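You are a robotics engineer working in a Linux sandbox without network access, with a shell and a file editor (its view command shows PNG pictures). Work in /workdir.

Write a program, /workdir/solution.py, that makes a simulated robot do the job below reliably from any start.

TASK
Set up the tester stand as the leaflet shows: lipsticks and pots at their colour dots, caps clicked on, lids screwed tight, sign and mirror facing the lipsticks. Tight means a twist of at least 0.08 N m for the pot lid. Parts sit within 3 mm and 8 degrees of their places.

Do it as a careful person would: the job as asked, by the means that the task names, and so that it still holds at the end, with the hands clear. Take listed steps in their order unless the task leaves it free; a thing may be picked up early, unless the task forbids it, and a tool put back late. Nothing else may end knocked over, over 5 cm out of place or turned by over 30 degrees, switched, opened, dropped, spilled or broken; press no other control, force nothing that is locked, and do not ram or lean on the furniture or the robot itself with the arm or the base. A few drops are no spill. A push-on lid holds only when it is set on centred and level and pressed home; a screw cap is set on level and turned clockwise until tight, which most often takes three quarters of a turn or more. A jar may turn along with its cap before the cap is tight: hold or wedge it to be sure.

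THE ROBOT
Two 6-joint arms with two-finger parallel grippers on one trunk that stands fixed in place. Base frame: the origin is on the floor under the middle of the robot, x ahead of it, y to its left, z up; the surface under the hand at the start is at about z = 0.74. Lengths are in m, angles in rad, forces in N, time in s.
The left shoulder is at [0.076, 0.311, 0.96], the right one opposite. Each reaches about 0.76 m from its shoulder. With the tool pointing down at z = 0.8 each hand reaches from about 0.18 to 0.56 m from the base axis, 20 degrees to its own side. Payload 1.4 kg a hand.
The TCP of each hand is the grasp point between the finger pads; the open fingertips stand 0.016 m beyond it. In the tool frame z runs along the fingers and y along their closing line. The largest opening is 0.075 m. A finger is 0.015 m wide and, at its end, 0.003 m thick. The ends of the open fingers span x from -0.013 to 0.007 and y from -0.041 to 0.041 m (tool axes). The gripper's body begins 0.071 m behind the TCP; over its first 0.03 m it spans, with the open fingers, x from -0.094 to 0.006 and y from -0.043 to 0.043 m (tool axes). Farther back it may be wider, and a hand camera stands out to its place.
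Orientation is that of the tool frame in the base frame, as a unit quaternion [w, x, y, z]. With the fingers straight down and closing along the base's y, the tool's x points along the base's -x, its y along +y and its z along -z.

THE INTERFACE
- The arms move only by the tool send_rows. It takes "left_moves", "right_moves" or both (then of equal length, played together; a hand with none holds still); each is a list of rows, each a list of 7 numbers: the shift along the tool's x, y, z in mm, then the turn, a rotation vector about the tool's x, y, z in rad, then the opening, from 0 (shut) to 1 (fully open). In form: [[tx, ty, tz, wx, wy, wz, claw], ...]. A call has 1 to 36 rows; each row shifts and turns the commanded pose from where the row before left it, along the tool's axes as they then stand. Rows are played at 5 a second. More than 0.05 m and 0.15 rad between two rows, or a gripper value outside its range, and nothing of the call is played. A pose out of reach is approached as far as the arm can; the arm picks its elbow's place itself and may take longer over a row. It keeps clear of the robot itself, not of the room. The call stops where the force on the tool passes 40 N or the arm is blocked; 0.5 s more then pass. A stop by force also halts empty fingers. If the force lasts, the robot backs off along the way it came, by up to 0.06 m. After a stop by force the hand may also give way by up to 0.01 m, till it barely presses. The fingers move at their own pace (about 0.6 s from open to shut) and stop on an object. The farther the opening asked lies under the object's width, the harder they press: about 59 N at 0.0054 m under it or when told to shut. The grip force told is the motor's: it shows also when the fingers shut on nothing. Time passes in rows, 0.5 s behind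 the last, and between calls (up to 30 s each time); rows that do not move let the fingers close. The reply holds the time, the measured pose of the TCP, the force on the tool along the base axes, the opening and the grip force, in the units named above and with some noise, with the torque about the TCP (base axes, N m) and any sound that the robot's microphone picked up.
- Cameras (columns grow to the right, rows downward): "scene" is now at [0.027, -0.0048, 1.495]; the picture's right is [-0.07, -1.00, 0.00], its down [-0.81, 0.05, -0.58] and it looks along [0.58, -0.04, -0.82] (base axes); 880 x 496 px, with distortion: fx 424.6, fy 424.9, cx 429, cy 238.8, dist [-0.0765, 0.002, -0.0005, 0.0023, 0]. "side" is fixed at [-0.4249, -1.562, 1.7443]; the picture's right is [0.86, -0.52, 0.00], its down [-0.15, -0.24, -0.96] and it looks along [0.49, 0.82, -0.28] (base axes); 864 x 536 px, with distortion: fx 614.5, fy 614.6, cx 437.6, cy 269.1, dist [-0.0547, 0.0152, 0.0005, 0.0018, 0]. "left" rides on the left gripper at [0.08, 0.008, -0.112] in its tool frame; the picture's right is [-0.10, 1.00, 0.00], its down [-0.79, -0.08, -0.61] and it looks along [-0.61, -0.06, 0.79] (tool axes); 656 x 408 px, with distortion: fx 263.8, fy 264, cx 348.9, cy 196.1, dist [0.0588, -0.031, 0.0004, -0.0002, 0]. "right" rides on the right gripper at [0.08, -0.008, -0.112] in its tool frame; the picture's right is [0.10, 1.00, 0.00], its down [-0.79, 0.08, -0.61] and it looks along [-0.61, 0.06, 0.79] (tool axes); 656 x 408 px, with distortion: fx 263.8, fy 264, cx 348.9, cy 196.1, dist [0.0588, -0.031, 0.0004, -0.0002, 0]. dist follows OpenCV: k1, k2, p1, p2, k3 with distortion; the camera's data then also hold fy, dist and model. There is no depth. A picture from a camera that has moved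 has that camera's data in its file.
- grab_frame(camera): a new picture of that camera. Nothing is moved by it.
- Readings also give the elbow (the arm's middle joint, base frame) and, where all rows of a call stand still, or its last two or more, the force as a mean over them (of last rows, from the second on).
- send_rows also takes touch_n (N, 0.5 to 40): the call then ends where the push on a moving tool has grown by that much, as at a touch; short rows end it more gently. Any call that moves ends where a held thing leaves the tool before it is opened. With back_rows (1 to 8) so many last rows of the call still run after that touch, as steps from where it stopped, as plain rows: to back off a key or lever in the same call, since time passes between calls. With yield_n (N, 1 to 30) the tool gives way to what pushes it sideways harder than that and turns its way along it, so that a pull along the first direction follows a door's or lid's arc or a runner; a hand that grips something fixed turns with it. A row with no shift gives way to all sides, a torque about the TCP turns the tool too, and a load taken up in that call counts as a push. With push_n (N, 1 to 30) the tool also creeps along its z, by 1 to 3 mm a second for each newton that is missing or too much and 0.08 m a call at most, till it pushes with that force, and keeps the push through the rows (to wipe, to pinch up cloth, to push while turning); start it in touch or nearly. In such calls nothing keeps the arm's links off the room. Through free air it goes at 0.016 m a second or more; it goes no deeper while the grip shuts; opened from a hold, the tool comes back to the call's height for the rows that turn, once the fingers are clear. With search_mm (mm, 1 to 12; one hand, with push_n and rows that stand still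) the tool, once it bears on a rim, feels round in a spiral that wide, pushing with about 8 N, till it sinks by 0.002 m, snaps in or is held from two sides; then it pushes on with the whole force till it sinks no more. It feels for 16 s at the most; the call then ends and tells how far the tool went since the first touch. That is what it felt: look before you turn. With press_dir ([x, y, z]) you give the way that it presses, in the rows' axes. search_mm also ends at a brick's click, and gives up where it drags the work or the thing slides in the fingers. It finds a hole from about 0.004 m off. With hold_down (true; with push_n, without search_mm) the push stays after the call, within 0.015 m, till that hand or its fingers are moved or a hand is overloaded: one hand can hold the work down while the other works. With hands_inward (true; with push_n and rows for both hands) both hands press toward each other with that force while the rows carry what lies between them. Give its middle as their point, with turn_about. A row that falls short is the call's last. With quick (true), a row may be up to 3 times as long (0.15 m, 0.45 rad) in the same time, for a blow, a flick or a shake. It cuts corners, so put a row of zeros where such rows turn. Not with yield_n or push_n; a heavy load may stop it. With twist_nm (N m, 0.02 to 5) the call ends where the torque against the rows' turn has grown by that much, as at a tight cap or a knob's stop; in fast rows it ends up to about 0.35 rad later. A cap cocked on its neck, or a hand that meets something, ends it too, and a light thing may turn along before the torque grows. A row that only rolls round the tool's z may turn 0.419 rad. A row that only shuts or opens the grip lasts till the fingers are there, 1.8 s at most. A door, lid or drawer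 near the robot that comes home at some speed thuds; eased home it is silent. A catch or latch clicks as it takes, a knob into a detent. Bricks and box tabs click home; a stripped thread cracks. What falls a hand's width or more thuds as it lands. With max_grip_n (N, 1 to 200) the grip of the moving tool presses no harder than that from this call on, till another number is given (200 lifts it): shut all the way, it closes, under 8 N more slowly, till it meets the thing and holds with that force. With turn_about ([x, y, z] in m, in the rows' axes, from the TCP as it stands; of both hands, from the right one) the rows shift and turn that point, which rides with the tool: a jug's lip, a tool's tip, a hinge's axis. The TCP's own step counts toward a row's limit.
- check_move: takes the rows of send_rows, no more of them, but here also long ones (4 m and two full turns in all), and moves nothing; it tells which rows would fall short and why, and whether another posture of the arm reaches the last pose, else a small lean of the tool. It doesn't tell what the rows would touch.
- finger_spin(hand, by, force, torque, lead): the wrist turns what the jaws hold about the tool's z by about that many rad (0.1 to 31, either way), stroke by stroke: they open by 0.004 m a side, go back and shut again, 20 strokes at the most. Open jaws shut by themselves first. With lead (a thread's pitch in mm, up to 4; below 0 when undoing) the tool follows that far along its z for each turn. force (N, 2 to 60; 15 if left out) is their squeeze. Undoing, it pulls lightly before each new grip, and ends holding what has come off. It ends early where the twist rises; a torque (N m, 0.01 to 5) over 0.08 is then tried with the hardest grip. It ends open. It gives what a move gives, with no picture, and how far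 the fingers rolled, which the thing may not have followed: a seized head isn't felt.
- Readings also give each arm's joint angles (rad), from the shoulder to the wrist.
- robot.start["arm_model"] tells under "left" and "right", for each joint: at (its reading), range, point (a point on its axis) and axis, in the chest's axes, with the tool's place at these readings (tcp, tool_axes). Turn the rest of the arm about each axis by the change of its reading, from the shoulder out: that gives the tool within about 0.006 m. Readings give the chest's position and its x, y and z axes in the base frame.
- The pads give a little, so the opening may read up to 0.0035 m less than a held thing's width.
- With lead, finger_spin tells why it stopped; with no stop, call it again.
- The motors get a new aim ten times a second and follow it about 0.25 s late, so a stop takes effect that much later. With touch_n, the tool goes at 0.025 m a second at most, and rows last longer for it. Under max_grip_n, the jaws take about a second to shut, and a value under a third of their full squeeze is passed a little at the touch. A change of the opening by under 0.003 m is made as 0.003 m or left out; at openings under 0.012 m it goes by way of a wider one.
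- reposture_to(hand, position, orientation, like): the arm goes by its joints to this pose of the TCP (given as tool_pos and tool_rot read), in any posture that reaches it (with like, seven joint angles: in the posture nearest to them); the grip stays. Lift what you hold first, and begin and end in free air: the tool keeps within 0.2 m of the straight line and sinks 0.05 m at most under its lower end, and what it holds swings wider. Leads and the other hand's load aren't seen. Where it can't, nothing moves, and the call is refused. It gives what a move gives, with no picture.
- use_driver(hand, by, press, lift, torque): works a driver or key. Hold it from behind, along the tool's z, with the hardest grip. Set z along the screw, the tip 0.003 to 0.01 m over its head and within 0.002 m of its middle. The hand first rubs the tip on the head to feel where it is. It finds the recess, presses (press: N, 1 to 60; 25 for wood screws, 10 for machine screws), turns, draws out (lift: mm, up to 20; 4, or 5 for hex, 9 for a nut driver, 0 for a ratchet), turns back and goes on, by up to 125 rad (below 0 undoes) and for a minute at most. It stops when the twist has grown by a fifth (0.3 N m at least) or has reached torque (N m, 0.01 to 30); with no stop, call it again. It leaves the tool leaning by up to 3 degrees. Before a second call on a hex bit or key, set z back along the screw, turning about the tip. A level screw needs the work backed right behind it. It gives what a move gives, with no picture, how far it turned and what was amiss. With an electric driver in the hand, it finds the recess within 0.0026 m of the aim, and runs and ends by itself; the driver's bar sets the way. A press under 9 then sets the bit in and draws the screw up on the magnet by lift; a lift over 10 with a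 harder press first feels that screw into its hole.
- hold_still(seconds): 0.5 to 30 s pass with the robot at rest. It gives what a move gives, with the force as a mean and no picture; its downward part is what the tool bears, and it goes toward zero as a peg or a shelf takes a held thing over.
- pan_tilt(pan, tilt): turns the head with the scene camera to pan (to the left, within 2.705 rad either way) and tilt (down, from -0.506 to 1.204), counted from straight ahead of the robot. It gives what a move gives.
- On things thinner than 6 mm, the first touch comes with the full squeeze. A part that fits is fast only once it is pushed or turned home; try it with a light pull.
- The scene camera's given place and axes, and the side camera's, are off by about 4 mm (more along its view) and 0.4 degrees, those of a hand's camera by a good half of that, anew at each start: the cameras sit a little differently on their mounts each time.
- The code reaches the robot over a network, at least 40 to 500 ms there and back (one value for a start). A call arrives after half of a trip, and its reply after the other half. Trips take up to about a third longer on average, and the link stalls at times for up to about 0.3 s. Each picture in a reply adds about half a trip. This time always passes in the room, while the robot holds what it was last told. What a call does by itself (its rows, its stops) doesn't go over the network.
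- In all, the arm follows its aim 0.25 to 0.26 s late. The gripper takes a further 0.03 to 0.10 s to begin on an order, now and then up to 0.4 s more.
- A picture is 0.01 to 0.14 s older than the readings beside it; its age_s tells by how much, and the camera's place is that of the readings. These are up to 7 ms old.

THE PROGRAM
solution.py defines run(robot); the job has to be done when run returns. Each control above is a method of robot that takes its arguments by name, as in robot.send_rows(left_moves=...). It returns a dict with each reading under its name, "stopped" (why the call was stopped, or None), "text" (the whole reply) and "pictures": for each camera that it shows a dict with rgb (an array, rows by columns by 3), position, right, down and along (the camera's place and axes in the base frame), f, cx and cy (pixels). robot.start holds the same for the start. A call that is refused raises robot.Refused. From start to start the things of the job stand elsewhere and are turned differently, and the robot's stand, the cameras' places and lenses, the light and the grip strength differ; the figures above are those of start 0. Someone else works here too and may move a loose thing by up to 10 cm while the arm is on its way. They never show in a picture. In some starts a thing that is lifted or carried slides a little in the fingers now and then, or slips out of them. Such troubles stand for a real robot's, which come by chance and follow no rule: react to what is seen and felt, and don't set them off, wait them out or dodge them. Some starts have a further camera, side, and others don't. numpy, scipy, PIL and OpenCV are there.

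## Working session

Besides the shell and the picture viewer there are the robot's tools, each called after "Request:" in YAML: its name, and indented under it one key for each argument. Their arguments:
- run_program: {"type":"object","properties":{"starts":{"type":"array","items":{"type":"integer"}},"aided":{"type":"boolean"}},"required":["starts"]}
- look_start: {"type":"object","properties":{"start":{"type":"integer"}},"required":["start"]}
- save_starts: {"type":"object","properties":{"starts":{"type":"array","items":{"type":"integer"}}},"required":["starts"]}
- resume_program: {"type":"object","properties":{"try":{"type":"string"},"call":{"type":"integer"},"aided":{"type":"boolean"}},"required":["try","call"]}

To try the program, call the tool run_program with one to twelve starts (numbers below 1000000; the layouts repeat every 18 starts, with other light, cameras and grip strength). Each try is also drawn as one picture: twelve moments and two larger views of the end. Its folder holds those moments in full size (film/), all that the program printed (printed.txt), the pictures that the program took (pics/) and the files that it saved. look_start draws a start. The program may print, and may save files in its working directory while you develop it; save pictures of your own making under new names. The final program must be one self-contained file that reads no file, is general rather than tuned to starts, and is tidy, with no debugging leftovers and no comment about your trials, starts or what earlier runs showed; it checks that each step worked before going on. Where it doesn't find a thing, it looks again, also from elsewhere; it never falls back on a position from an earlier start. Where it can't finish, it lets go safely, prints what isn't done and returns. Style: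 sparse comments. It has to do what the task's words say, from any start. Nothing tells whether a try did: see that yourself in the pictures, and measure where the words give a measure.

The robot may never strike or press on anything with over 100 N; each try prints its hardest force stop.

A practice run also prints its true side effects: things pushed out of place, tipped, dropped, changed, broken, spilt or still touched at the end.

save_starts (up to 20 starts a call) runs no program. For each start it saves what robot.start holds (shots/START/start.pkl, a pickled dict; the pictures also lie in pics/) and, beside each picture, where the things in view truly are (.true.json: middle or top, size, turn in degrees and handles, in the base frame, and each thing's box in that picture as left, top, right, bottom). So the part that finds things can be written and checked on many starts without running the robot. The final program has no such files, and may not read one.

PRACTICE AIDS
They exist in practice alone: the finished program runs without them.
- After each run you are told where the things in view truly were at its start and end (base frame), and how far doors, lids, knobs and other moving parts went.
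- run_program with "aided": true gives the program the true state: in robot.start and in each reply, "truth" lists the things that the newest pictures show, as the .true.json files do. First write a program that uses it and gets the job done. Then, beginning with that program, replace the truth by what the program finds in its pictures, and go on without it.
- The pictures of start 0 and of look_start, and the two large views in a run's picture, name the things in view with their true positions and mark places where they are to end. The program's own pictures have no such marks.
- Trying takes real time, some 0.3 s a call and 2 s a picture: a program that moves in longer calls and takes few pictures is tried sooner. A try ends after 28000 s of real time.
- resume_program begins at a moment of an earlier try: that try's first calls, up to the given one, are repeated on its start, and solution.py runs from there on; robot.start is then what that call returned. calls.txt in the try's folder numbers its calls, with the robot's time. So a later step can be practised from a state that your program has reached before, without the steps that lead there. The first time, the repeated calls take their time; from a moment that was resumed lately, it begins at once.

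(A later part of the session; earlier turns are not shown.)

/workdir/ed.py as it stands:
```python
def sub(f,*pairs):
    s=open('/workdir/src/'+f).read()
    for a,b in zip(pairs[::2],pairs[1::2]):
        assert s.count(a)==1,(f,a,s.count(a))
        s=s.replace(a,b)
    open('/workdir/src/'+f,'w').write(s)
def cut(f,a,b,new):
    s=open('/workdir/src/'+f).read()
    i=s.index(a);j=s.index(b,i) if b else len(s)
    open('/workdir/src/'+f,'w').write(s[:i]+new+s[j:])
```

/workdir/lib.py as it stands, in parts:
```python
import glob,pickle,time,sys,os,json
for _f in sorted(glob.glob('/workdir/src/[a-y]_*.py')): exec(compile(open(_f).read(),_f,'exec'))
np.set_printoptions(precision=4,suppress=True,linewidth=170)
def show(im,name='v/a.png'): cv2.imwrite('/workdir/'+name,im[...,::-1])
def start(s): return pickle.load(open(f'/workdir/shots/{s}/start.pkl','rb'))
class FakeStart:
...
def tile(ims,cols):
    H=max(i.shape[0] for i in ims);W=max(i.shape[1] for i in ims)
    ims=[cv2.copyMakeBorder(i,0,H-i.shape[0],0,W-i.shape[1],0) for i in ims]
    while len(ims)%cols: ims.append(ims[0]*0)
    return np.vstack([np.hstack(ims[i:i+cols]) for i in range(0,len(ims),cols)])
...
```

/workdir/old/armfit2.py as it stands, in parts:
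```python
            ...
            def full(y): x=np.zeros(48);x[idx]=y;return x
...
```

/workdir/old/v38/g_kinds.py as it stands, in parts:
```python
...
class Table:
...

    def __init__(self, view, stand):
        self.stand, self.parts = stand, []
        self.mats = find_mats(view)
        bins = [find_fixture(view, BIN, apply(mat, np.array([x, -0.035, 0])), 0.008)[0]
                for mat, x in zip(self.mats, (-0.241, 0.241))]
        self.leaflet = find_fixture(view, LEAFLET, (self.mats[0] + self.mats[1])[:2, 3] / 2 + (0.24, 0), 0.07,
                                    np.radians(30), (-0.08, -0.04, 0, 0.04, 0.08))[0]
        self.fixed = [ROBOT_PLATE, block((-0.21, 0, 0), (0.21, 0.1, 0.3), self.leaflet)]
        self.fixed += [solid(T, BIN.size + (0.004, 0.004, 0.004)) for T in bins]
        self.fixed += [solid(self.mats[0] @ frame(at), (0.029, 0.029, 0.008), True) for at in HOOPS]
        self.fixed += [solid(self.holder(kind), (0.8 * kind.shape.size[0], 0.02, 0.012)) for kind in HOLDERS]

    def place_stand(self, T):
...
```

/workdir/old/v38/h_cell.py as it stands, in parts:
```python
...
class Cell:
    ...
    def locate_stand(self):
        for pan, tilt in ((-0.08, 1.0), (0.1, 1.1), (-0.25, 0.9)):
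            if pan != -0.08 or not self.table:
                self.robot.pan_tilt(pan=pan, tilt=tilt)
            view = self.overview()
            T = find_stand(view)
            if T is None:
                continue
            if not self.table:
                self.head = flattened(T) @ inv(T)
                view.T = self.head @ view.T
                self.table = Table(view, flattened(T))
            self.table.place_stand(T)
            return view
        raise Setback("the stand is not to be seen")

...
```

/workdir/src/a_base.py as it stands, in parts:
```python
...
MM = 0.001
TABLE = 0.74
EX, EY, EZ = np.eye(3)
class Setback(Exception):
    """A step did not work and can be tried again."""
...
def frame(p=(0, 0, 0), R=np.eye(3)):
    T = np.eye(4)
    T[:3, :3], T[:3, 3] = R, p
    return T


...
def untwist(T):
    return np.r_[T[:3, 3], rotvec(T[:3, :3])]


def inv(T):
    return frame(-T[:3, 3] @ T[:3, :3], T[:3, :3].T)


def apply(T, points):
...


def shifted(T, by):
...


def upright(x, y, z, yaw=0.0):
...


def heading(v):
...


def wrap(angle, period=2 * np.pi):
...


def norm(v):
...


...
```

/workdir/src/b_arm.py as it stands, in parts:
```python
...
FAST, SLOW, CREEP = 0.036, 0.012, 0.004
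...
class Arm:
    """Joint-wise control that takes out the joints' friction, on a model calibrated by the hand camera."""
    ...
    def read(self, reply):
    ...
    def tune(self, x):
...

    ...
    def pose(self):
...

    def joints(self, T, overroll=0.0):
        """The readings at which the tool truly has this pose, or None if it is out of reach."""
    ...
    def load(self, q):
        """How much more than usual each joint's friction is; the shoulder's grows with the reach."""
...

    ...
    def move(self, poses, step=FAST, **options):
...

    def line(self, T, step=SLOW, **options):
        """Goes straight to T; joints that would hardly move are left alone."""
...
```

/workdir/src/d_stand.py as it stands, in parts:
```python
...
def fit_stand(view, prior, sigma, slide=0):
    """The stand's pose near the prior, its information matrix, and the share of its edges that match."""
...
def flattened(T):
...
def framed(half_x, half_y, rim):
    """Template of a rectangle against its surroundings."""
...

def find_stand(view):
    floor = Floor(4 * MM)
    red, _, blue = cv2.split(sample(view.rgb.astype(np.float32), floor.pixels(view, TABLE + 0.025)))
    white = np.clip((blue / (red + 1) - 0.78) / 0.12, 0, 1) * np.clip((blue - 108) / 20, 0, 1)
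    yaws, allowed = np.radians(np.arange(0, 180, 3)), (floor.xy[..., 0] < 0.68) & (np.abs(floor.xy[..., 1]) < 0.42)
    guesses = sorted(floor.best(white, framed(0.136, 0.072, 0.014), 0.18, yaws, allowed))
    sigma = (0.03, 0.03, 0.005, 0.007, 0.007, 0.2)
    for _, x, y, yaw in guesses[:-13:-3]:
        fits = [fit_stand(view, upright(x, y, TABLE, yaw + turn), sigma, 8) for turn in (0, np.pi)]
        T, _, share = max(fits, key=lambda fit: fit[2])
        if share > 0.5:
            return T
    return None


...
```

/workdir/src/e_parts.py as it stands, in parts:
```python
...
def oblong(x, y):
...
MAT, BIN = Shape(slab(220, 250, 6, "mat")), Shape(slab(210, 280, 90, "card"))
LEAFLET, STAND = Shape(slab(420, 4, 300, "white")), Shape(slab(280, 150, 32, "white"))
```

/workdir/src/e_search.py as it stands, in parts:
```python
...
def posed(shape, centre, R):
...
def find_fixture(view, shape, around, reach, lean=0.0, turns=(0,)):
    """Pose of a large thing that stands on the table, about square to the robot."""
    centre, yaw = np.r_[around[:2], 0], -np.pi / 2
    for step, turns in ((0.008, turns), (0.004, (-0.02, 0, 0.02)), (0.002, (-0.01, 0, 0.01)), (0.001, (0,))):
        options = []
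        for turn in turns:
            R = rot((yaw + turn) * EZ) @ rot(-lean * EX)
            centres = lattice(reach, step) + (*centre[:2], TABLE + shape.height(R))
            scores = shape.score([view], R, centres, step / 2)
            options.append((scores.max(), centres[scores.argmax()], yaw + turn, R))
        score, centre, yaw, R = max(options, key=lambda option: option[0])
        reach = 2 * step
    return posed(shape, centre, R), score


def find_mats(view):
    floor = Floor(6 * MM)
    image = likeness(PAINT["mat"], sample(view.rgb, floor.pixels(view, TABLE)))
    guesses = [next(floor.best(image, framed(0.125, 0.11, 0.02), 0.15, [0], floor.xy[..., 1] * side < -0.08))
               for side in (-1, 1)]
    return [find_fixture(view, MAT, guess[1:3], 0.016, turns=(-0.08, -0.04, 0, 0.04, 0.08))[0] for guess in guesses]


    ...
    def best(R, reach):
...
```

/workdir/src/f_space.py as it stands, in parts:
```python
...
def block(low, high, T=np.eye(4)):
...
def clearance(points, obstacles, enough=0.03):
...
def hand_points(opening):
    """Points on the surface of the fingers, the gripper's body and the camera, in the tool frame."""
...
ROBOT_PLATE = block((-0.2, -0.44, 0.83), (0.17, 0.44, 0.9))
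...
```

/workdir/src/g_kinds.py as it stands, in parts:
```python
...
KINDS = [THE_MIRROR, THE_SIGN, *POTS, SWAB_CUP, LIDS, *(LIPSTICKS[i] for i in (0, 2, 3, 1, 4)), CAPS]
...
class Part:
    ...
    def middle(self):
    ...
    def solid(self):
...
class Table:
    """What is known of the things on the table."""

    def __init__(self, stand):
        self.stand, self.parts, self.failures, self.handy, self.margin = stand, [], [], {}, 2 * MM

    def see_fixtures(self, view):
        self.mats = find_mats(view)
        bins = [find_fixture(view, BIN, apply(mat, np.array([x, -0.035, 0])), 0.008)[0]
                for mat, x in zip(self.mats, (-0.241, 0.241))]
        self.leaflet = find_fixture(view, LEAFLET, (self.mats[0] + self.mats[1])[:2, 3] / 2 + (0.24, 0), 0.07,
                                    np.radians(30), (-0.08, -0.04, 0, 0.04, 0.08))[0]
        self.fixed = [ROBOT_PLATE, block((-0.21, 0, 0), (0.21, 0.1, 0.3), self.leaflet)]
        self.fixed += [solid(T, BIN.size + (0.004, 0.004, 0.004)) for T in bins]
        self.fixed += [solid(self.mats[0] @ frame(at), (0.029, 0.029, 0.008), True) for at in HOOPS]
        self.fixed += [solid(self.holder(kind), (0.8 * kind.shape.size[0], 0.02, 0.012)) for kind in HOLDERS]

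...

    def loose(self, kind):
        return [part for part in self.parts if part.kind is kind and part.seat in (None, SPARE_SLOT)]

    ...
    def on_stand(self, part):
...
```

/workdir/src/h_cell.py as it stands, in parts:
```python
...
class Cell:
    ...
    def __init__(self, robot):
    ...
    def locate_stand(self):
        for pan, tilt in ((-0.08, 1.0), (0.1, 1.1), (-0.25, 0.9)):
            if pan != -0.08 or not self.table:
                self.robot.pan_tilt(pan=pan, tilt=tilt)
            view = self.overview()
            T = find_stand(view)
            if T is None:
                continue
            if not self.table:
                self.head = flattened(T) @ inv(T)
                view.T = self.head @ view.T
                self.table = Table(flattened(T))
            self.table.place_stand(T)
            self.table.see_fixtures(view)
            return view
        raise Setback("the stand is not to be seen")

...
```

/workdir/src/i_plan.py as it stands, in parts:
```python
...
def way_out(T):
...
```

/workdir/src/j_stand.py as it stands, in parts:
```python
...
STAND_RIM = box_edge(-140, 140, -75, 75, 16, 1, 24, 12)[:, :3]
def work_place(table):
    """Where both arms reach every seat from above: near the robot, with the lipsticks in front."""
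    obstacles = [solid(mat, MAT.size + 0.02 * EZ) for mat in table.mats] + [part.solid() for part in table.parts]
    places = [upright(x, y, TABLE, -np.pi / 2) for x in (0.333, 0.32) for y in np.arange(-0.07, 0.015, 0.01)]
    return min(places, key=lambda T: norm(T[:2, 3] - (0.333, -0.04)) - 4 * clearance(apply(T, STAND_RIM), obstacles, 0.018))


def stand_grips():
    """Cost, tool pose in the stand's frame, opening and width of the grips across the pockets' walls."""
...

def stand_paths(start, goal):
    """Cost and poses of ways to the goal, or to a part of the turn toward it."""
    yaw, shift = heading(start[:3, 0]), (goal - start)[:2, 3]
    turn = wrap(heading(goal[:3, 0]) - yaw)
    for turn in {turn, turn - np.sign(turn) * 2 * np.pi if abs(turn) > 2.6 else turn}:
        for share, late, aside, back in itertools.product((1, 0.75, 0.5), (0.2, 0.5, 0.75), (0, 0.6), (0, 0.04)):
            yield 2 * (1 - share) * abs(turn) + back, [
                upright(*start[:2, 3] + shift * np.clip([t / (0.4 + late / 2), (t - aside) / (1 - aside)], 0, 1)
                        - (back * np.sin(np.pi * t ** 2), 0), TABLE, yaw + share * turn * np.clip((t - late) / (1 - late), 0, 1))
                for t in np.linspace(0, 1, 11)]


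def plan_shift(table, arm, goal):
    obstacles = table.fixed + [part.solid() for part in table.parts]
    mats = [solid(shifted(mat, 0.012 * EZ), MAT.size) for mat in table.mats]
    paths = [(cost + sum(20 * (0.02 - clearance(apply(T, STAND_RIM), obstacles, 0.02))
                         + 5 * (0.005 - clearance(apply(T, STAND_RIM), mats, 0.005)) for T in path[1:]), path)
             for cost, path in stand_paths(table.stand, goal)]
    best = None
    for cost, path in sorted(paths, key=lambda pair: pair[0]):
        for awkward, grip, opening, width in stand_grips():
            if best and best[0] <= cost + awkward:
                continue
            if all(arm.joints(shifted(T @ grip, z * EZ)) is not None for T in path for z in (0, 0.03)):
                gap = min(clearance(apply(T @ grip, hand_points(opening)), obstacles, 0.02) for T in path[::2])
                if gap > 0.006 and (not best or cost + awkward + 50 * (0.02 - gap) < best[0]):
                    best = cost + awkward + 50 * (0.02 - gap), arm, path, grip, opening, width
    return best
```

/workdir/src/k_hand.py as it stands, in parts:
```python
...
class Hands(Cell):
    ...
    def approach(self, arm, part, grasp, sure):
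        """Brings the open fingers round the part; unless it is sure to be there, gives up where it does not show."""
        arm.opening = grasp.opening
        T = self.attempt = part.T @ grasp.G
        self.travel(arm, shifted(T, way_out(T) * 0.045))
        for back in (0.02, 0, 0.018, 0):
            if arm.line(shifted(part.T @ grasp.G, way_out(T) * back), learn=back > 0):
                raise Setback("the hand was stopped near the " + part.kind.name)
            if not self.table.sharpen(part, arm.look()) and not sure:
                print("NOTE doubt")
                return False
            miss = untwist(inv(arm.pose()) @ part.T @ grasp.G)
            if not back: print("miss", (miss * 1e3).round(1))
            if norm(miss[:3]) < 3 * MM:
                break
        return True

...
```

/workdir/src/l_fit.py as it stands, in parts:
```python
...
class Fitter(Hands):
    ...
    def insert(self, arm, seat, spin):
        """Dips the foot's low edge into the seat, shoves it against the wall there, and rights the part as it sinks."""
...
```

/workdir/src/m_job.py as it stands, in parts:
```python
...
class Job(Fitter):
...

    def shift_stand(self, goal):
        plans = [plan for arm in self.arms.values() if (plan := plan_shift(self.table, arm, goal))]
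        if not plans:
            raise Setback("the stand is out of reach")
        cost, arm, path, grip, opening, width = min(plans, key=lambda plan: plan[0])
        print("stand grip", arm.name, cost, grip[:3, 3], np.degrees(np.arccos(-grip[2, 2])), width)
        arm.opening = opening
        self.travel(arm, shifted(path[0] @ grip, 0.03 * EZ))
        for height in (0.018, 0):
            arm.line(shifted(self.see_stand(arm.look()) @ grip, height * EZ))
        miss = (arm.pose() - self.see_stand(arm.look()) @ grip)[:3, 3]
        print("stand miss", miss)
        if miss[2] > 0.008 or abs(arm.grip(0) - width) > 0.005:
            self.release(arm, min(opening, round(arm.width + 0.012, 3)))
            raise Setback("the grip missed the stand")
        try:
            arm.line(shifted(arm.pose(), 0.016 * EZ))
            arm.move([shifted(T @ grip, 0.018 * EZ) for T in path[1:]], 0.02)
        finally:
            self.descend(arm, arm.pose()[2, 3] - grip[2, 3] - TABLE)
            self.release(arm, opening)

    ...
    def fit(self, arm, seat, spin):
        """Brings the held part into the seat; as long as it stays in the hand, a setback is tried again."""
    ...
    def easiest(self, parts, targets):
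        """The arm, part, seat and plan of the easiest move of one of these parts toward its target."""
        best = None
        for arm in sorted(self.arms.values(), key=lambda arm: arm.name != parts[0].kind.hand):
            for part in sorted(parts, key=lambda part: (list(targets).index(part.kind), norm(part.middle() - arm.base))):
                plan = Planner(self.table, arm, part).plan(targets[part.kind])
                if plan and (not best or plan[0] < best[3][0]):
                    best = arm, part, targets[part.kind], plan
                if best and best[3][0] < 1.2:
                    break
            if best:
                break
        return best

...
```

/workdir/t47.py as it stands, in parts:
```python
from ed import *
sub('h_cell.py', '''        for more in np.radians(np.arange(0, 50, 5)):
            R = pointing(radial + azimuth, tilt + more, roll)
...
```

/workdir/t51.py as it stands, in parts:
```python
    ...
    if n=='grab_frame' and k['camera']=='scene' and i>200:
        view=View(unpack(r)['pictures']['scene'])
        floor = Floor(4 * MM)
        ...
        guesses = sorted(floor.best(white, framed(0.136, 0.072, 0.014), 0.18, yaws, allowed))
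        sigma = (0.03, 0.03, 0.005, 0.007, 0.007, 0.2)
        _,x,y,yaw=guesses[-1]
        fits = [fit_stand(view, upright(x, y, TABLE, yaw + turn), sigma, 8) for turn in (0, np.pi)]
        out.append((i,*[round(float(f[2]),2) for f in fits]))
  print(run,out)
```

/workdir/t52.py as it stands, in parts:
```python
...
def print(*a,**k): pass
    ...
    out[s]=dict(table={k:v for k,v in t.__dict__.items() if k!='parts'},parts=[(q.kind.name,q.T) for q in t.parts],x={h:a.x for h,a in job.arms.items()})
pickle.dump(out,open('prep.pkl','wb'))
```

```bash
cd /workdir; cat > /tmp/p1.py <<'E'
import sys; sys.path.insert(0,'/workdir')
from ed import *
cut('j_stand.py','def stand_paths','    best = None','''def stand_paths(start, goal):
    """Cost and poses of ways that draw the stand to a free place, turn it there wholly or in part, and go on."""
    here, there = (np.r_[T[:2, 3], heading(T[:3, 0])] for T in (start, goal))
    turn = wrap(there[2] - here[2])
    turns = {turn, turn - np.sign(turn) * 2 * np.pi if abs(turn) > 2.6 else turn}
    pivots = [here[:2], there[:2], *itertools.product((0.36, 0.335, 0.31), here[1] + np.arange(-2, 3) * 0.03)]
    for turn, share, pivot in itertools.product(turns, (1, 0.75, 0.5), pivots):
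        yaw = here[2] + share * turn
        corners = np.array([here, (*pivot, here[2]), (*pivot, yaw), (*(there[:2] if share == 1 else pivot), yaw)])
        length = np.r_[0, np.cumsum(norm(np.diff(corners, axis=0) * (1, 1, 0.13)) + 1e-6)]
        at = np.linspace(0, length[-1], int(length[-1] / 0.03) + 2)
        x, y, yaws = (np.interp(at, length, values) for values in corners.T)
        yield (2 * (1 - share) * abs(turn) + length[-1] + 6 * norm(corners[-1, :2] - there[:2]),
               [upright(*p, TABLE, yaw) for *p, yaw in zip(x, y, yaws)])


def plan_shift(table, arm, goal):
    obstacles = table.fixed + [part.solid() for part in table.parts]
    paths = [(cost + sum(500 * (0.028 - clearance(apply(T, STAND_RIM), table.in_the_way(), 0.028)) ** 2 for T in path[1:]), path)
             for cost, path in stand_paths(table.stand, goal)]
''')
sub('j_stand.py','''    obstacles = [solid(mat, MAT.size + 0.02 * EZ) for mat in table.mats] + [part.solid() for part in table.parts]
    places''','''    obstacles = table.in_the_way()
    places''',
'''    obstacles = table.fixed + [part.solid() for part in table.parts]
    paths = [(cost + sum(500 * (0.028 - clearance(apply(T, STAND_RIM), table.in_the_way(), 0.028)) ** 2 for T in path[1:]), path)''',
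'''    obstacles = table.in_the_way()
    paths = [(cost + sum(500 * (0.028 - clearance(apply(T, STAND_RIM), obstacles, 0.028)) ** 2 for T in path[1:]), path)''')
sub('g_kinds.py','''    def loose(self, kind):''','''    def in_the_way(self):
        """The obstacles to the stand as it slides over the table."""
        return self.fixed + [solid(mat, MAT.size + 0.026 * EZ) for mat in self.mats] + [part.solid() for part in self.parts]

    def loose(self, kind):''')
sub('m_job.py','''            arm.move([shifted(T @ grip, 0.018 * EZ) for T in path[1:]], 0.02)
''','''            self.drag_along(arm, [T @ grip for T in path[1:] + path[-1:] * 2])
''','''    def shift_stand(self, goal):''','''    def drag_along(self, arm, poses):
        """Follows the poses under a load that drags, leading by as much as the hand is found to trail."""
        lead = np.zeros(3)
        for T in poses:
            arm.move([shifted(T, lead + 0.018 * EZ)], 0.02)
            miss = (T - arm.pose())[:3, 3] * (1, 1, 0)
            print("drag", (miss * 1e3).round(), (lead * 1e3).round(), round(untwist(inv(T) @ arm.pose())[5], 3), arm.force, round(arm.pose()[2, 3] - T[2, 3], 4))
            if norm(miss + lead) > 0.06:
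                raise Setback("the stand is stuck")
            lead = np.clip(lead + 0.6 * miss, -0.025, 0.025)

    def shift_stand(self, goal):''')
# mats, fixtures, stand
sub('e_search.py','''    guesses = [next(floor.best(image, framed(0.125, 0.11, 0.02), 0.15, [0], floor.xy[..., 1] * side < -0.08))
               for side in (-1, 1)]
    return [find_fixture(view, MAT, guess[1:3], 0.016, turns=(-0.08, -0.04, 0, 0.04, 0.08))[0] for guess in guesses]''',
'''    yaws = np.radians(range(-36, 37, 6))
    guesses = [max(floor.best(image, framed(0.125, 0.11, 0.02), 0.2, yaws, floor.xy[..., 1] * side < -0.08)) for side in (-1, 1)]
    return [find_fixture(view, MAT, (x, y), 0.016, turns=yaw + np.arange(-3, 4) * 0.04) for _, x, y, yaw in guesses]''',
'''        score, centre, yaw, R = max(options, key=lambda option: option[0])
        reach = 2 * step
    return posed(shape, centre, R), score''','''        _, centre, yaw, R = max(options, key=lambda option: option[0])
        reach = 2 * step
    return posed(shape, centre, R)''')
cut('g_kinds.py','    def __init__(self, stand):','        self.fixed += [solid(self.mats[0] @ frame(at)','''    def __init__(self, view, stand):
        self.stand, self.parts, self.failures, self.handy, self.margin = stand, [], [], {}, 2 * MM
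        mats = find_mats(view)
        self.bins = [find_fixture(view, BIN, apply(mat, np.array([x, -0.035, 0])), 0.008) for mat, x in zip(mats, (-0.241, 0.241))]
        self.leaflet = find_fixture(view, LEAFLET, (mats[0] + mats[1])[:2, 3] / 2 + (0.24, 0), 0.07, np.radians(30),
                                    np.arange(-2, 3) * 0.04)

    def see_mats(self, view):
        self.mats = find_mats(view)
        self.fixed = [ROBOT_PLATE, block((-0.21, 0, 0), (0.21, 0.1, 0.3), self.leaflet)]
        self.fixed += [solid(T, BIN.size + 0.004) for T in self.bins]
''')
sub('h_cell.py','self.table = Table(flattened(T))','self.table = Table(view, flattened(T))','self.table.see_fixtures(view)','self.table.see_mats(view)',
 'T = find_stand(view)','T = find_stand(view, [self.table.stand] if self.table else [])')
sub('d_stand.py','''def find_stand(view):
''','''def find_stand(view, former):
    """The stand's pose, at one of its former poses or else anywhere on the table."""
''','''    sigma = (0.03, 0.03, 0.005, 0.007, 0.007, 0.2)
    for _, x, y, yaw in guesses[:-13:-3]:
        fits = [fit_stand(view, upright(x, y, TABLE, yaw + turn), sigma, 8) for turn in (0, np.pi)]
        T, _, share = max(fits, key=lambda fit: fit[2])
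        if share > 0.5:
            return T
    return None
''','''    for guess in [upright(x, y, TABLE, yaw) for _, x, y, yaw in guesses[:-13:-3]] + former:
        fits = [fit_stand(view, guess @ upright(0, 0, 0, turn), (0.03, 0.03, 0.005, 0.007, 0.007, 0.2), 8) for turn in (0, np.pi)]
        T, _, share = max(fits, key=lambda fit: fit[2])
        if share > 0.5:
            return T
    return None
''','at one of its former poses or else anywhere on the table','where the table is whitest or else at its former pose')
E
python /tmp/p1.py; cat t51.py
cat > t53.py <<'E'
exec(open("lib.py").read())
D=pickle.load(open('prep.pkl','rb'));ims=[]
st={k:v for k,v in start(0).items() if k!='pictures'}
for s,d in D.items():
    t=Table.__new__(Table);t.__dict__.update(d['table']);t.parts=[Part([k for k in KINDS if k.name==n][0],T) for n,T in d['parts']]
    arms=[Arm(FakeStart(st),h) for h in ('left','right')]
    for a in arms:a.tune(d['x'][a.name])
    goal=work_place(t);im=np.full((360,330,3),255,np.uint8)
    px=lambda P:np.c_[165-(P[:,1]+.08)*500,400-P[:,0]*500+30].astype(np.int32)
    for m in t.mats: cv2.polylines(im,[px(apply(m,np.c_[oblong(.11,.125),np.zeros(4)]))],True,(0,0,0))
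    for p in t.parts: cv2.circle(im,tuple(px(p.middle()[None])[0].tolist()),4,(0,150,0))
    for it,col in enumerate(((255,0,0),(0,0,255),(0,200,200))):
        t0=time.time()
        plans=[p for a in arms if (p:=plan_shift(t,a,goal))]
        cost,arm,path,grip,opening,width=min(plans,key=lambda p:p[0])
        mats=[solid(mat, MAT.size + 0.1 * EZ) for mat in t.mats]
        print(s,it,arm.name,round(cost,2),len(path),'tilt',np.degrees(np.arccos(-grip[2,2])).round(),width,[int(1e3*clearance(apply(T,STAND_RIM),mats,.06)) for T in path],round(time.time()-t0,1))
        for T in path: cv2.polylines(im,[px(apply(T,np.c_[oblong(.14,.075),np.zeros(4)]))],True,col)
        t.stand=path[-1]
        if norm(untwist(inv(goal)@t.stand))<1e-3:break
    cv2.putText(im,str(s),(5,20),0,.6,(0,0,0));ims.append(im)
show(tile(ims,6))
E
time python t53.py
```

```text
from lib import *
for run in sys.argv[1:]:
  log=loadlog(run);out=[]
  for i,(n,k,r) in enumerate(log):
    if n=='grab_frame' and k['camera']=='scene' and i>200:
        view=View(unpack(r)['pictures']['scene'])
        floor = Floor(4 * MM)
        red, _, blue = cv2.split(sample(view.rgb.astype(np.float32), floor.pixels(view, TABLE + 0.025)))
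        white = np.clip((blue / (red + 1) - 0.78) / 0.12, 0, 1) * np.clip((blue - 108) / 20, 0, 1)
        yaws, allowed = np.radians(np.arange(0, 180, 3)), (floor.xy[..., 0] < 0.68) & (np.abs(floor.xy[..., 1]) < 0.42)
        guesses = sorted(floor.best(white, framed(0.136, 0.072, 0.014), 0.18, yaws, allowed))
        sigma = (0.03, 0.03, 0.005, 0.007, 0.007, 0.2)
        _,x,y,yaw=guesses[-1]
        fits = [fit_stand(view, upright(x, y, TABLE, yaw + turn), sigma, 8) for turn in (0, np.pi)]
        out.append((i,*[round(float(f[2]),2) for f in fits]))
  print(run,out)
36 0 right 0.79 9 tilt 20.0 0.0264 [18, 18, 18, 18, 18, 20, 43, 32, 28] 0.5
37 0 right 0.41 15 tilt 0.0 0.0264 [25, 40, 56, 60, 60, 60, 53, 42, 24, 34, 40, 37, 26, 29, 25] 0.8
38 0 right 0.86 10 tilt 20.0 0.0264 [16, 17, 19, 20, 21, 23, 24, 36, 49, 47] 0.4
39 0 right 0.66 6 tilt 10.0 0.0264 [28, 27, 27, 27, 27, 27] 0.4
39 1 left 0.01 2 tilt 0.0 0.0264 [27, 26] 0.2
40 0 right 1.01 18 tilt 10.0 0.0462 [52, 60, 60, 60, 60, 60, 58, 60, 60, 60, 49, 45, 56, 56, 31, 29, 28, 32] 1.0
41 0 right 0.73 9 tilt 10.0 0.0264 [28, 28, 29, 29, 29, 29, 31, 28, 35] 0.5
42 0 right 0.96 17 tilt 10.0 0.0462 [38, 50, 60, 60, 60, 60, 60, 60, 60, 43, 28, 39, 45, 38, 28, 20, 28] 1.0
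43 0 right 0.58 8 tilt 20.0 0.0264 [29, 29, 29, 30, 30, 30, 32, 50] 0.4
44 0 right 2.48 24 tilt 0.0 0.0462 [19, 19, 18, 18, 18, 18, 23, 31, 41, 47, 44, 32, 41, 60, 60, 60, 54, 52, 60, 60, 53, 38, 30, 25] 1.7
45 0 right 2.26 2 tilt 0.0 0.0462 [27, 26] 0.4
45 1 right 2.26 2 tilt 0.0 0.0462 [26, 26] 0.5
45 2 right 2.26 2 tilt 0.0 0.0462 [26, 26] 0.5
46 0 right 1.29 10 tilt 20.0 0.0264 [27, 27, 27, 27, 27, 28, 28, 35, 29, 27] 0.5
47 0 left 1.05 7 tilt 20.0 0.0264 [29, 29, 29, 29, 29, 29, 24] 0.4
48 0 right 0.39 14 tilt 0.0 0.0264 [40, 55, 60, 60, 60, 60, 48, 26, 29, 37, 37, 27, 29, 24] 0.7
49 0 right 0.43 16 tilt 0.0 0.0264 [43, 53, 60, 60, 60, 60, 60, 60, 49, 47, 58, 60, 52, 45, 37, 34] 0.8
50 0 right 0.46 16 tilt 0.0 0.0264 [60, 60, 60, 60, 60, 60, 52, 32, 38, 46, 44, 33, 39, 39, 30, 21] 0.8
51 0 left 0.63 9 tilt 20.0 0.0264 [24, 24, 24, 24, 23, 25, 45, 38, 29] 0.4
52 0 right 0.76 17 tilt 0.0 0.0462 [42, 42, 42, 42, 42, 48, 60, 60, 59, 40, 45, 54, 53, 42, 42, 30, 31] 1.0
53 0 right 0.34 13 tilt 0.0 0.0264 [36, 41, 46, 51, 55, 60, 60, 60, 60, 60, 60, 52, 28] 0.8
real	0m15.302s
user	0m15.211s
sys	0m0.116s
```

```bash
cd /workdir; grep -E "^stand (off|grip|miss)" runs/045_start45/dbg.txt runs/045_start46/dbg.txt runs/044_start44/dbg.txt; cat > t54.py <<'E'
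exec(open("lib.py").read())
D=pickle.load(open('prep.pkl','rb'));ims=[]
st={k:v for k,v in start(0).items() if k!='pictures'}
s=45;d=D[s]
t=Table.__new__(Table);t.__dict__.update(d['table']);t.parts=[Part([k for k in KINDS if k.name==n][0],T) for n,T in d['parts']]
arms=[Arm(FakeStart(st),h) for h in ('left','right')]
for a in arms:a.tune(d['x'][a.name])
goal=work_place(t);obstacles=t.in_the_way()
paths = sorted([(cost + sum(500 * (0.028 - clearance(apply(T, STAND_RIM), obstacles, 0.028)) ** 2 for T in path[1:]), path) for cost, path in stand_paths(t.stand, goal)],key=lambda p:p[0])
print(goal[:2,3],t.leaflet[:3,3],[round(p[0],2) for p in paths])
cost,path=paths[0]
for arm in arms:
  for awkward, grip, opening, width in stand_grips():
    ok=[int(all(arm.joints(shifted(T @ grip, z * EZ)) is not None for z in (0,.03))) for T in path]
    if sum(ok)>3:print(arm.name,round(awkward,2),grip[:3,3],width,ok,[int(1e3*clearance(apply(T @ grip, hand_points(opening)), obstacles, 0.02)) for T in path])
E
python t54.py
```

```text
runs/045_start45/dbg.txt:stand off [0.0497 0.2053 0.     0.     0.     0.0019]
runs/045_start45/dbg.txt:stand grip right 1.9381228617454669 [0.0351 0.01   0.0381] 20.00000000000001 0.0462
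runs/045_start45/dbg.txt:stand miss [0.0009 0.0012 0.0005]
runs/045_start45/dbg.txt:stand off [ 0.0179 -0.0142  0.      0.      0.      0.008 ]
runs/045_start45/dbg.txt:stand grip left 0.0 [-0.002  0.01   0.039] 0.0 0.0264
runs/045_start45/dbg.txt:stand miss [-0.     -0.0025  0.0009]
runs/045_start45/dbg.txt:stand off [ 0.0085 -0.0027  0.      0.      0.     -0.0048]
runs/045_start46/dbg.txt:stand off [ 0.0539  0.1983  0.      0.      0.     -0.007 ]
runs/045_start46/dbg.txt:stand grip right 0.9533653587131019 [-0.002   0.0049  0.0381] 20.00000000000001 0.0264
runs/045_start46/dbg.txt:stand miss [ 0.0005 -0.0003  0.0017]
runs/045_start46/dbg.txt:stand off [ 0.0158 -0.0072  0.      0.      0.     -0.0397]
runs/045_start46/dbg.txt:stand grip left 0.0 [-0.002  0.01   0.039] 0.0 0.0264
runs/045_start46/dbg.txt:stand miss [-0.0016 -0.0007  0.0004]
runs/045_start46/dbg.txt:stand off [0.0055 0.0039 0.     0.     0.     0.001 ]
runs/044_start44/dbg.txt:stand off [0.0617 0.1924 0.     0.     0.     3.1248]
runs/044_start44/dbg.txt:stand grip right 1.1467765240082861 [-0.034  0.01   0.039] 0.0 0.0462
runs/044_start44/dbg.txt:stand miss [-0.0003 -0.0017  0.0006]
runs/044_start44/dbg.txt:stand off [ 0.0051 -0.0014  0.      0.      0.     -0.0582]
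[ 0.333 -0.04 ] [ 0.7215 -0.0477  0.741 ] [np.float64(1.96), np.float64(1.96), np.float64(2.38), np.float64(2.39), np.float64(2.4), np.float64(2.43), np.float64(2.46), np.float64(2.52), np.float64(2.52), np.float64(2.52), np.float64(2.53), np.float64(2.6), np.float64(2.64), np.float64(2.64), np.float64(2.67), np.float64(2.67), np.float64(2.68), np.float64(2.68), np.float64(2.71), np.float64(2.72), np.float64(2.77), np.float64(2.8), np.float64(2.82), np.float64(2.82), np.float64(2.9), np.float64(2.9), np.float64(2.93), np.float64(2.93), np.float64(2.96), np.float64(2.98), np.float64(2.98), np.float64(2.98), np.float64(3.04), np.float64(3.04), np.float64(3.12), np.float64(3.18), np.float64(3.18), np.float64(3.18), np.float64(3.31), np.float64(3.31), np.float64(3.49), np.float64(3.5), np.float64(3.65), np.float64(3.65), np.float64(3.67), np.float64(3.67), np.float64(4.21), np.float64(4.33), np.float64(4.33), np.float64(4.69), np.float64(4.69)]
```

View /workdir/v/a.png

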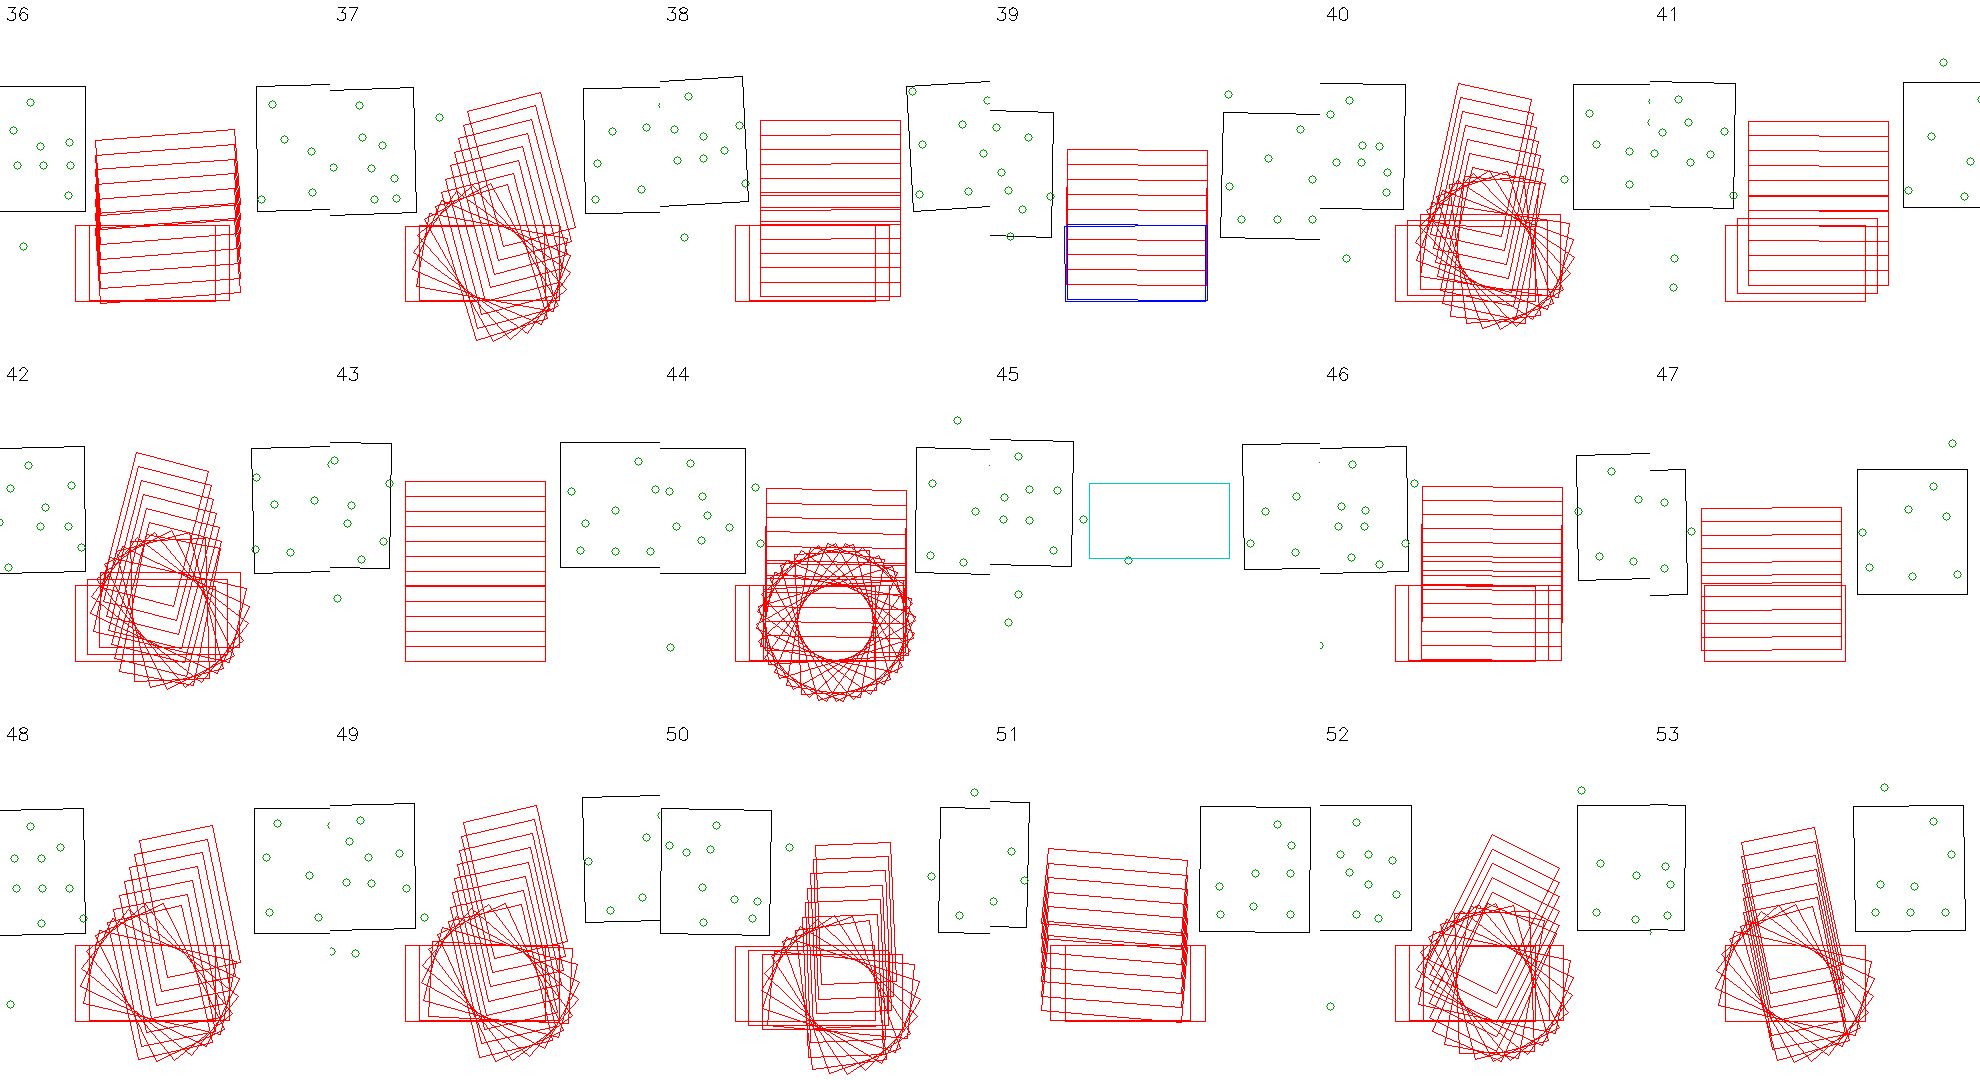

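```bash
cd /workdir; cat > /tmp/p2.py <<'E'
import sys; sys.path.insert(0,'/workdir')
from ed import *
sub('g_kinds.py','''        return self.fixed + [solid(mat, MAT.size + 0.026 * EZ) for mat in self.mats] + [part.solid() for part in self.parts]
''','''        mats = [solid(mat, MAT.size + 0.026 * EZ) for mat in self.mats]
        return self.fixed + mats + [part.solid() for part in self.parts if not self.on_stand(part)]
''')
sub('j_stand.py','itertools.product(turns, (1, 0.75, 0.5), pivots)','itertools.product(turns, (1, 0.75, 0.5) if abs(turn) > 0.6 else (1,), pivots)')
sub('k_hand.py','''            if arm.line(shifted(part.T @ grasp.G, way_out(T) * back), learn=back > 0):''',
'''            if arm.line(shifted(part.T @ grasp.G, way_out(T) * back), SLOW if back else CREEP, learn=back > 0):''')
E
python /tmp/p2.py; time python t53.py | grep -E "^(45|39|44)"; grep -n -B3 -A12 "STOPPED" runs/045_start46/dbg.txt | head -60; grep -E "^(=====|    |RETRY|SETBACK|NOTE|hold|take|found|seated|perched)" runs/045_start53/dbg.txt | awk '/===== lid/{f=1} f' | head -120 | cut -c1-170
```

```text
39 0 right 0.72 8 tilt 10.0 0.0264 [28, 27, 27, 27, 27, 27, 27, 26] 0.1
44 0 right 2.48 24 tilt 0.0 0.0462 [19, 19, 18, 18, 18, 18, 23, 31, 41, 47, 44, 32, 41, 60, 60, 60, 54, 52, 60, 60, 53, 38, 30, 25] 1.4
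45 0 right 3.03 10 tilt 20.0 0.0462 [27, 27, 27, 27, 28, 28, 28, 41, 46, 39] 0.2
325-spot 3 cap 0.7 0.71 [-5.  2.  0.] 0
326-take cap 3.24 False lean -45.0 skew 0.0 0.034 0.028
327-sharpen 0.33 1.0 [-1.      0.     -0.5035]
328:STOPPED 604 stopped in row 4 (left hand): the force on the tool passed its limit at 40 N (the readings are from after the stop); the commanded pose is now the measured one
329-SETBACK the hand was stopped near the cap call 605
330-stand 0.87 [-0.2 -0.7 -0.3 -1.2  0.9 -1. ]
331-stand 0.66 [-0.9  0.1 -0.2 -0.7  0.1 -0.8]
332-stand 0.78 [ 0.7 -0.2 -0.2  0.8  0.7 -1.5]
333-stand 0.59 [ 0.6  0.7 -0.6  0.1  0.2 -1.3]
334-found sign 0.57 [0.652  0.1852 0.796 ] [0. 0. 1.] False
335-found cap 0.82 [0.56  0.157 0.756] [0.89 0.46 0.  ] False
336-found cap 0.81 [0.571 0.272 0.756] [0.81 0.58 0.  ] False
337-found cap 0.79 [0.569 0.206 0.756] [ 0.36 -0.93  0.  ] False
338-found cap 0.69 [0.617 0.069 0.75 ] [-0.52 -0.85  0.  ] False
339-found cap 0.69 [0.345 0.251 0.75 ] [-0.66  0.75  0.  ] False
340-STATE c0642 call 642 1230.7
===== lid right call 174 411.6
take lid 0.16 True lean 0.0 skew 0.0 0.049 0.01
hold 0.33 [-2.2  0.  -0.1  0.  -0.  -0. ]
hold 0.47 [-0.1  0.  -0.1 -0.  -0.3  0. ]
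hold 0.45 [ 0.6 -0.   0.1  0.   0.3 -0. ]
    hover [ 1.8 -0.1  3.5] [ 1. -2.  4.] [0.3 0.1 2.6] 0.034
    down [ 1.9  0.4 -2.8] [ 4. -3. -1.] [1.9 1.6 5.5] 0.034
    turned [-6.2  3.6 -1.5] [  27.  -15. 2696.] [ 3.5  3.6 -1.1] 0.034
RETRY
SETBACK in fit: the lid has slipped from the fingers
SETBACK the lid has slipped from the fingers call 194
seated green pot 0.14 0.18 [ 4.  0. -1.] [ 0.   -0.05]
seated lid 0.53 0.69 [0. 1. 5.] [-0.2   0.05]
seated yellow pot 0.52 0.55 [0. 2. 0.] [ 0.1 -0.2]
seated blue pot 0.6 0.62 [ 2. -1. -1.] [-0.1  0. ]
found mirror 0.45 [ 0.6564 -0.3161  0.796 ] [0. 0. 1.] False
found swab cup 0.52 [ 0.728  -0.219   0.7565] [1. 0. 0.] False
found lid 0.57 [ 0.532  -0.209   0.7527] [0. 0. 1.] False
found lid 0.47 [ 0.589  -0.352   0.7527] [0. 0. 1.] False
seated green pot 0.14 0.23 [-5.  2. 10.] [-0.25  0.  ]
perched green pot [(np.float64(0.22), array([0.352, 0.063, 0.77 ])), (np.float64(0.22), array([0.353, 0.062, 0.765])), (np.float64(0.21), array([0.355, 0.059, 0.775])), (
seated lid 0.43 0.55 [-3.  2. 10.] [-0.26 -0.16]
seated lid 0.09 0.13 [-2. -2. -1.] [0.1  0.05]
seated lid 0.04 0.11 [-4.  0. -7.] [0.2  0.05]
perched lid [(np.float64(0.46), array([0.353, 0.061, 0.801])), (np.float64(0.45), array([0.354, 0.061, 0.8  ])), (np.float64(0.23), array([ 0.75 , -0.012,  0.792])), (np.
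found lid 0.37 [0.353 0.061 0.801] [-0.2   0.06  0.98] False
===== lid right call 238 595.2
take lid 0.27 True lean 0.0 skew 0.0 0.049 0.01
hold 0.57 [-0.7 -0.   0.1  0.   0.5  0. ]
hold 0.47 [-2.4  0.   0.1 -0.  -0.4 -0. ]
hold 0.32 [-0.2 -0.  -0.   0.  -0.4  0. ]
    hover [-10.    7.8  16.4] [27. 28. 12.] [-4.1  3.2 12. ] 0.0337
    down [-11.8   7.5  10.4] [25. 34. 15.] [-4.7  1.2 13.2] 0.0337
    turned [ 3.3  8.1 11.8] [ -12.  -71. 2695.] [2.1 2.9 6.8] 0.0337
RETRY
hold 0.22 [ 3.3  0.  -0.2 -0.   0.3 -0. ]
hold 0.22 [-4.  -0.   0.2  0.  -0.4  0. ]
    hover [ 0.5 -0.9 11.2] [ -5. -13.  -6.] [-5.  -6.1  6.1] 0.0337
    down [ 0.3 -0.2 10. ] [ -3. -12.   0.] [-1.9  0.3 12.5] 0.0337
    turned [ 8.1 -0.3 11.8] [ -30.  -39. 2681.] [4.2 1.7 7.1] 0.0337
RETRY
hold 0.4 [ 0.  -0.   0.1  0.   0.3  0. ]
hold 0.32 [ 1.1  0.  -0.1 -0.   0.1 -0. ]
    hover [ 0.9  1.7 10.4] [-6. -8.  4.] [ 1.   3.2 12.1] 0.0337
    down [2.4 1.3 9.6] [ -1. -14.   1.] [-0.6  1.5 15.2] 0.0337
    turned [10.  -2.6 11.5] [ -44.  -27. 2682.] [4.1 0.8 7.5] 0.0337
RETRY
SETBACK in fit: the lid does not find its thread
hold 0.4 [-0.6 -0.   0.1  0.   0.2  0. ]
hold 0.34 [ 1.   0.  -0.2 -0.  -0.4 -0. ]
    hover [1.3 0.8 9.6] [ 4. -6. -7.] [-1.1  1.5  7.8] 0.0337
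    down [1.8 2.4 8.6] [  2. -18.  -1.] [-0.2  1.6 14.7] 0.0337
    turned [10.6 -4.1 10.6] [ -47.  -27. 2679.] [3.6 0.8 6.7] 0.0337
RETRY
hold 0.33 [ 0.9 -0.   0.   0.   0.4  0. ]
hold 0.27 [ 1.5  0.  -0.1 -0.  -0.1 -0. ]
    hover [ 0.8 -1.   9.2] [-15. -17.  -4.] [-0.5  0.6  9. ] 0.0337
    down [ 2.4 -1.   8.2] [-11. -21.  -7.] [-1.6  2.5 15.2] 0.0337
    turned [ 8.  -4.8  9.9] [ -34.  -13. 2683.] [3.  0.7 5.9] 0.0337
RETRY
hold 0.35 [-0.9  0.   0.1  0.   0.3  0. ]
hold 0.25 [ 1.9 -0.  -0.1 -0.  -0.1 -0. ]
    hover [1.3 0.3 8.9] [ 1. -1. -7.] [-0.8  0.6  7.3] 0.0337
    down [2.7 0.7 7.8] [-16. -30.   5.] [-1.6  1.3 12.6] 0.0337
    turned [ 9.7 -5.3  9.9] [ -44.  -16. 2684.] [3.7 0.7 7.4] 0.0337
RETRY
SETBACK in fit: the lid does not find its thread
SETBACK the lid does not find its thread call 319
seated yellow pot 0.53 0.54 [ 1.  1. -2.] [0. 0.]
seated blue pot 0.56 0.59 [1. 0. 0.] [-0.05  0.  ]
found mirror 0.43 [ 0.6574 -0.3151  0.796 ] [0. 0. 1.] False
found swab cup 0.52 [ 0.722  -0.221   0.7565] [ 1.   -0.05  0.  ] False
found lid 0.64 [ 0.358  -0.295   0.7467] [0. 0. 1.] False
found lid 0.63 [ 0.589  -0.354   0.7527] [0. 0. 1.] False
found lid 0.59 [ 0.531  -0.21    0.7527] [0. 0. 1.] False
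===== lid right call 368 1032.7
take lid 0.07 True lean 0.0 skew 0.0 0.049 0.01
hold 0.53 [-0.5 -0.  -0.1 -0.  -0.3  0. ]
hold 0.4 [-0.1  0.   0.2  0.   0.4 -0. ]
hold 0.36 [ 0.3  0.  -0.1 -0.  -0.1  0. ]
    hover [0.9 0.2 2.2] [1. 1. 4.] [0.  1.  2.2] 0.034
    down [-0.1  0.2 -2.9] [ 2. -1.  4.] [-0.2 -1.8  5.9] 0.034
    turned [-0.3  0.9 -3.7] [  -2.  -12. 2700.] [4.1 3.9 0.9] 0.034
    gripped [-0.  -0.1 -6. ] [ 0.  3. -2.] [0.4 0.2 4.3] 0.034
    stroke 3.75 18 6 0.034
    gripped [ 0.3 -0.5 -6.7] [-0. -1.  3.] [-0.6  0.5  3.2] 0.034
       1.85 18 0.14 [-2.2 -1.3 -7. ]
       1.95 19 0.16 [-0.9 -0.6 -5.7]
       2.05 25 0.2 [-1.1 -0.6 -6. ]
       2.15 27 0.18 [-1.9 -0.6 -5.6]
       2.25 58 0.58 [-1.1 -0.6 -6. ]
    stroke 2.2500000000000004 14 58 0.034
===== lid right call 437 1188.1
take lid 0.14 True lean 0.0 skew 0.0 0.049 0.01
hold 0.47 [-0.5  0.  -0.  -0.  -0.1 -0. ]
hold 0.46 [-0.1 -0.   0.1  0.   0.4  0. ]
hold 0.43 [ 0.  -0.  -0.   0.  -0.1  0. ]
    hover [-0.  -0.7  2.1] [0. 1. 5.] [-1.   0.4  2.4] 0.0343
    down [ 0.  -0.3 -2.6] [ 2. -2.  2.] [-0.2 -0.4  6.4] 0.0343
    turned [-0.8  1.4 -3.4] [  -0.  -16. 2698.] [3.6 2.8 1.5] 0.0343
    gripped [-0.4  0.2 -5. ] [ 2.  3. -4.] [ 0.6 -0.1  3.7] 0.0337
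    stroke 3.75 16 9 0.0337
    gripped [-0.5 -0.5 -6.2] [ 1. -2. -2.] [-0.9 -1.6  1.8] 0.034
       2.25 37 0.33 [-0.7 -0.3 -6. ]
    stroke 2.25 15 37 0.034
===== swab cup right call 504 1336.0
take swab cup 4.62 False lean 130.0 skew 0.0 0.047 0.026000000000000002
hold 0.41 [-1.8  0.   0.8  0.  -0.4  0. ]
===== swab cup right call 530 1407.0
take swab cup 1.85 False lean 100.0 skew 0.0 0.047 0.036000000000000004
hold 0.49 [-0.2  0.   0.3  0.   2.2  0.2]
===== swab cup right call 551 1455.3
take swab cup 3.07 False lean 55.0 skew 0.0 0.047 0.036000000000000004
hold 0.5 [-0.1 -0.1 -0.2  0.2 -0.9 -0.2]
===== swab cup right call 576 1506.5
take swab cup 0.06 True lean 0.0 skew 0.0 0.047 0.036000000000000004
hold 0.2 [ 0.1  0.  -0.   0.1  0.2 -0. ]
    tip 0.15 [-0.9 -0.5  0. ] 0.0
hold 0.3 [-0.4  0.   0.   0.  -0.5  0. ]
    touch [2.4 2.3 0.2] [  73. -129.    5.] [0.6 0.4 4.2] 0.0327
real	0m10.062s
user	0m10.153s
sys	0m0.088s
```

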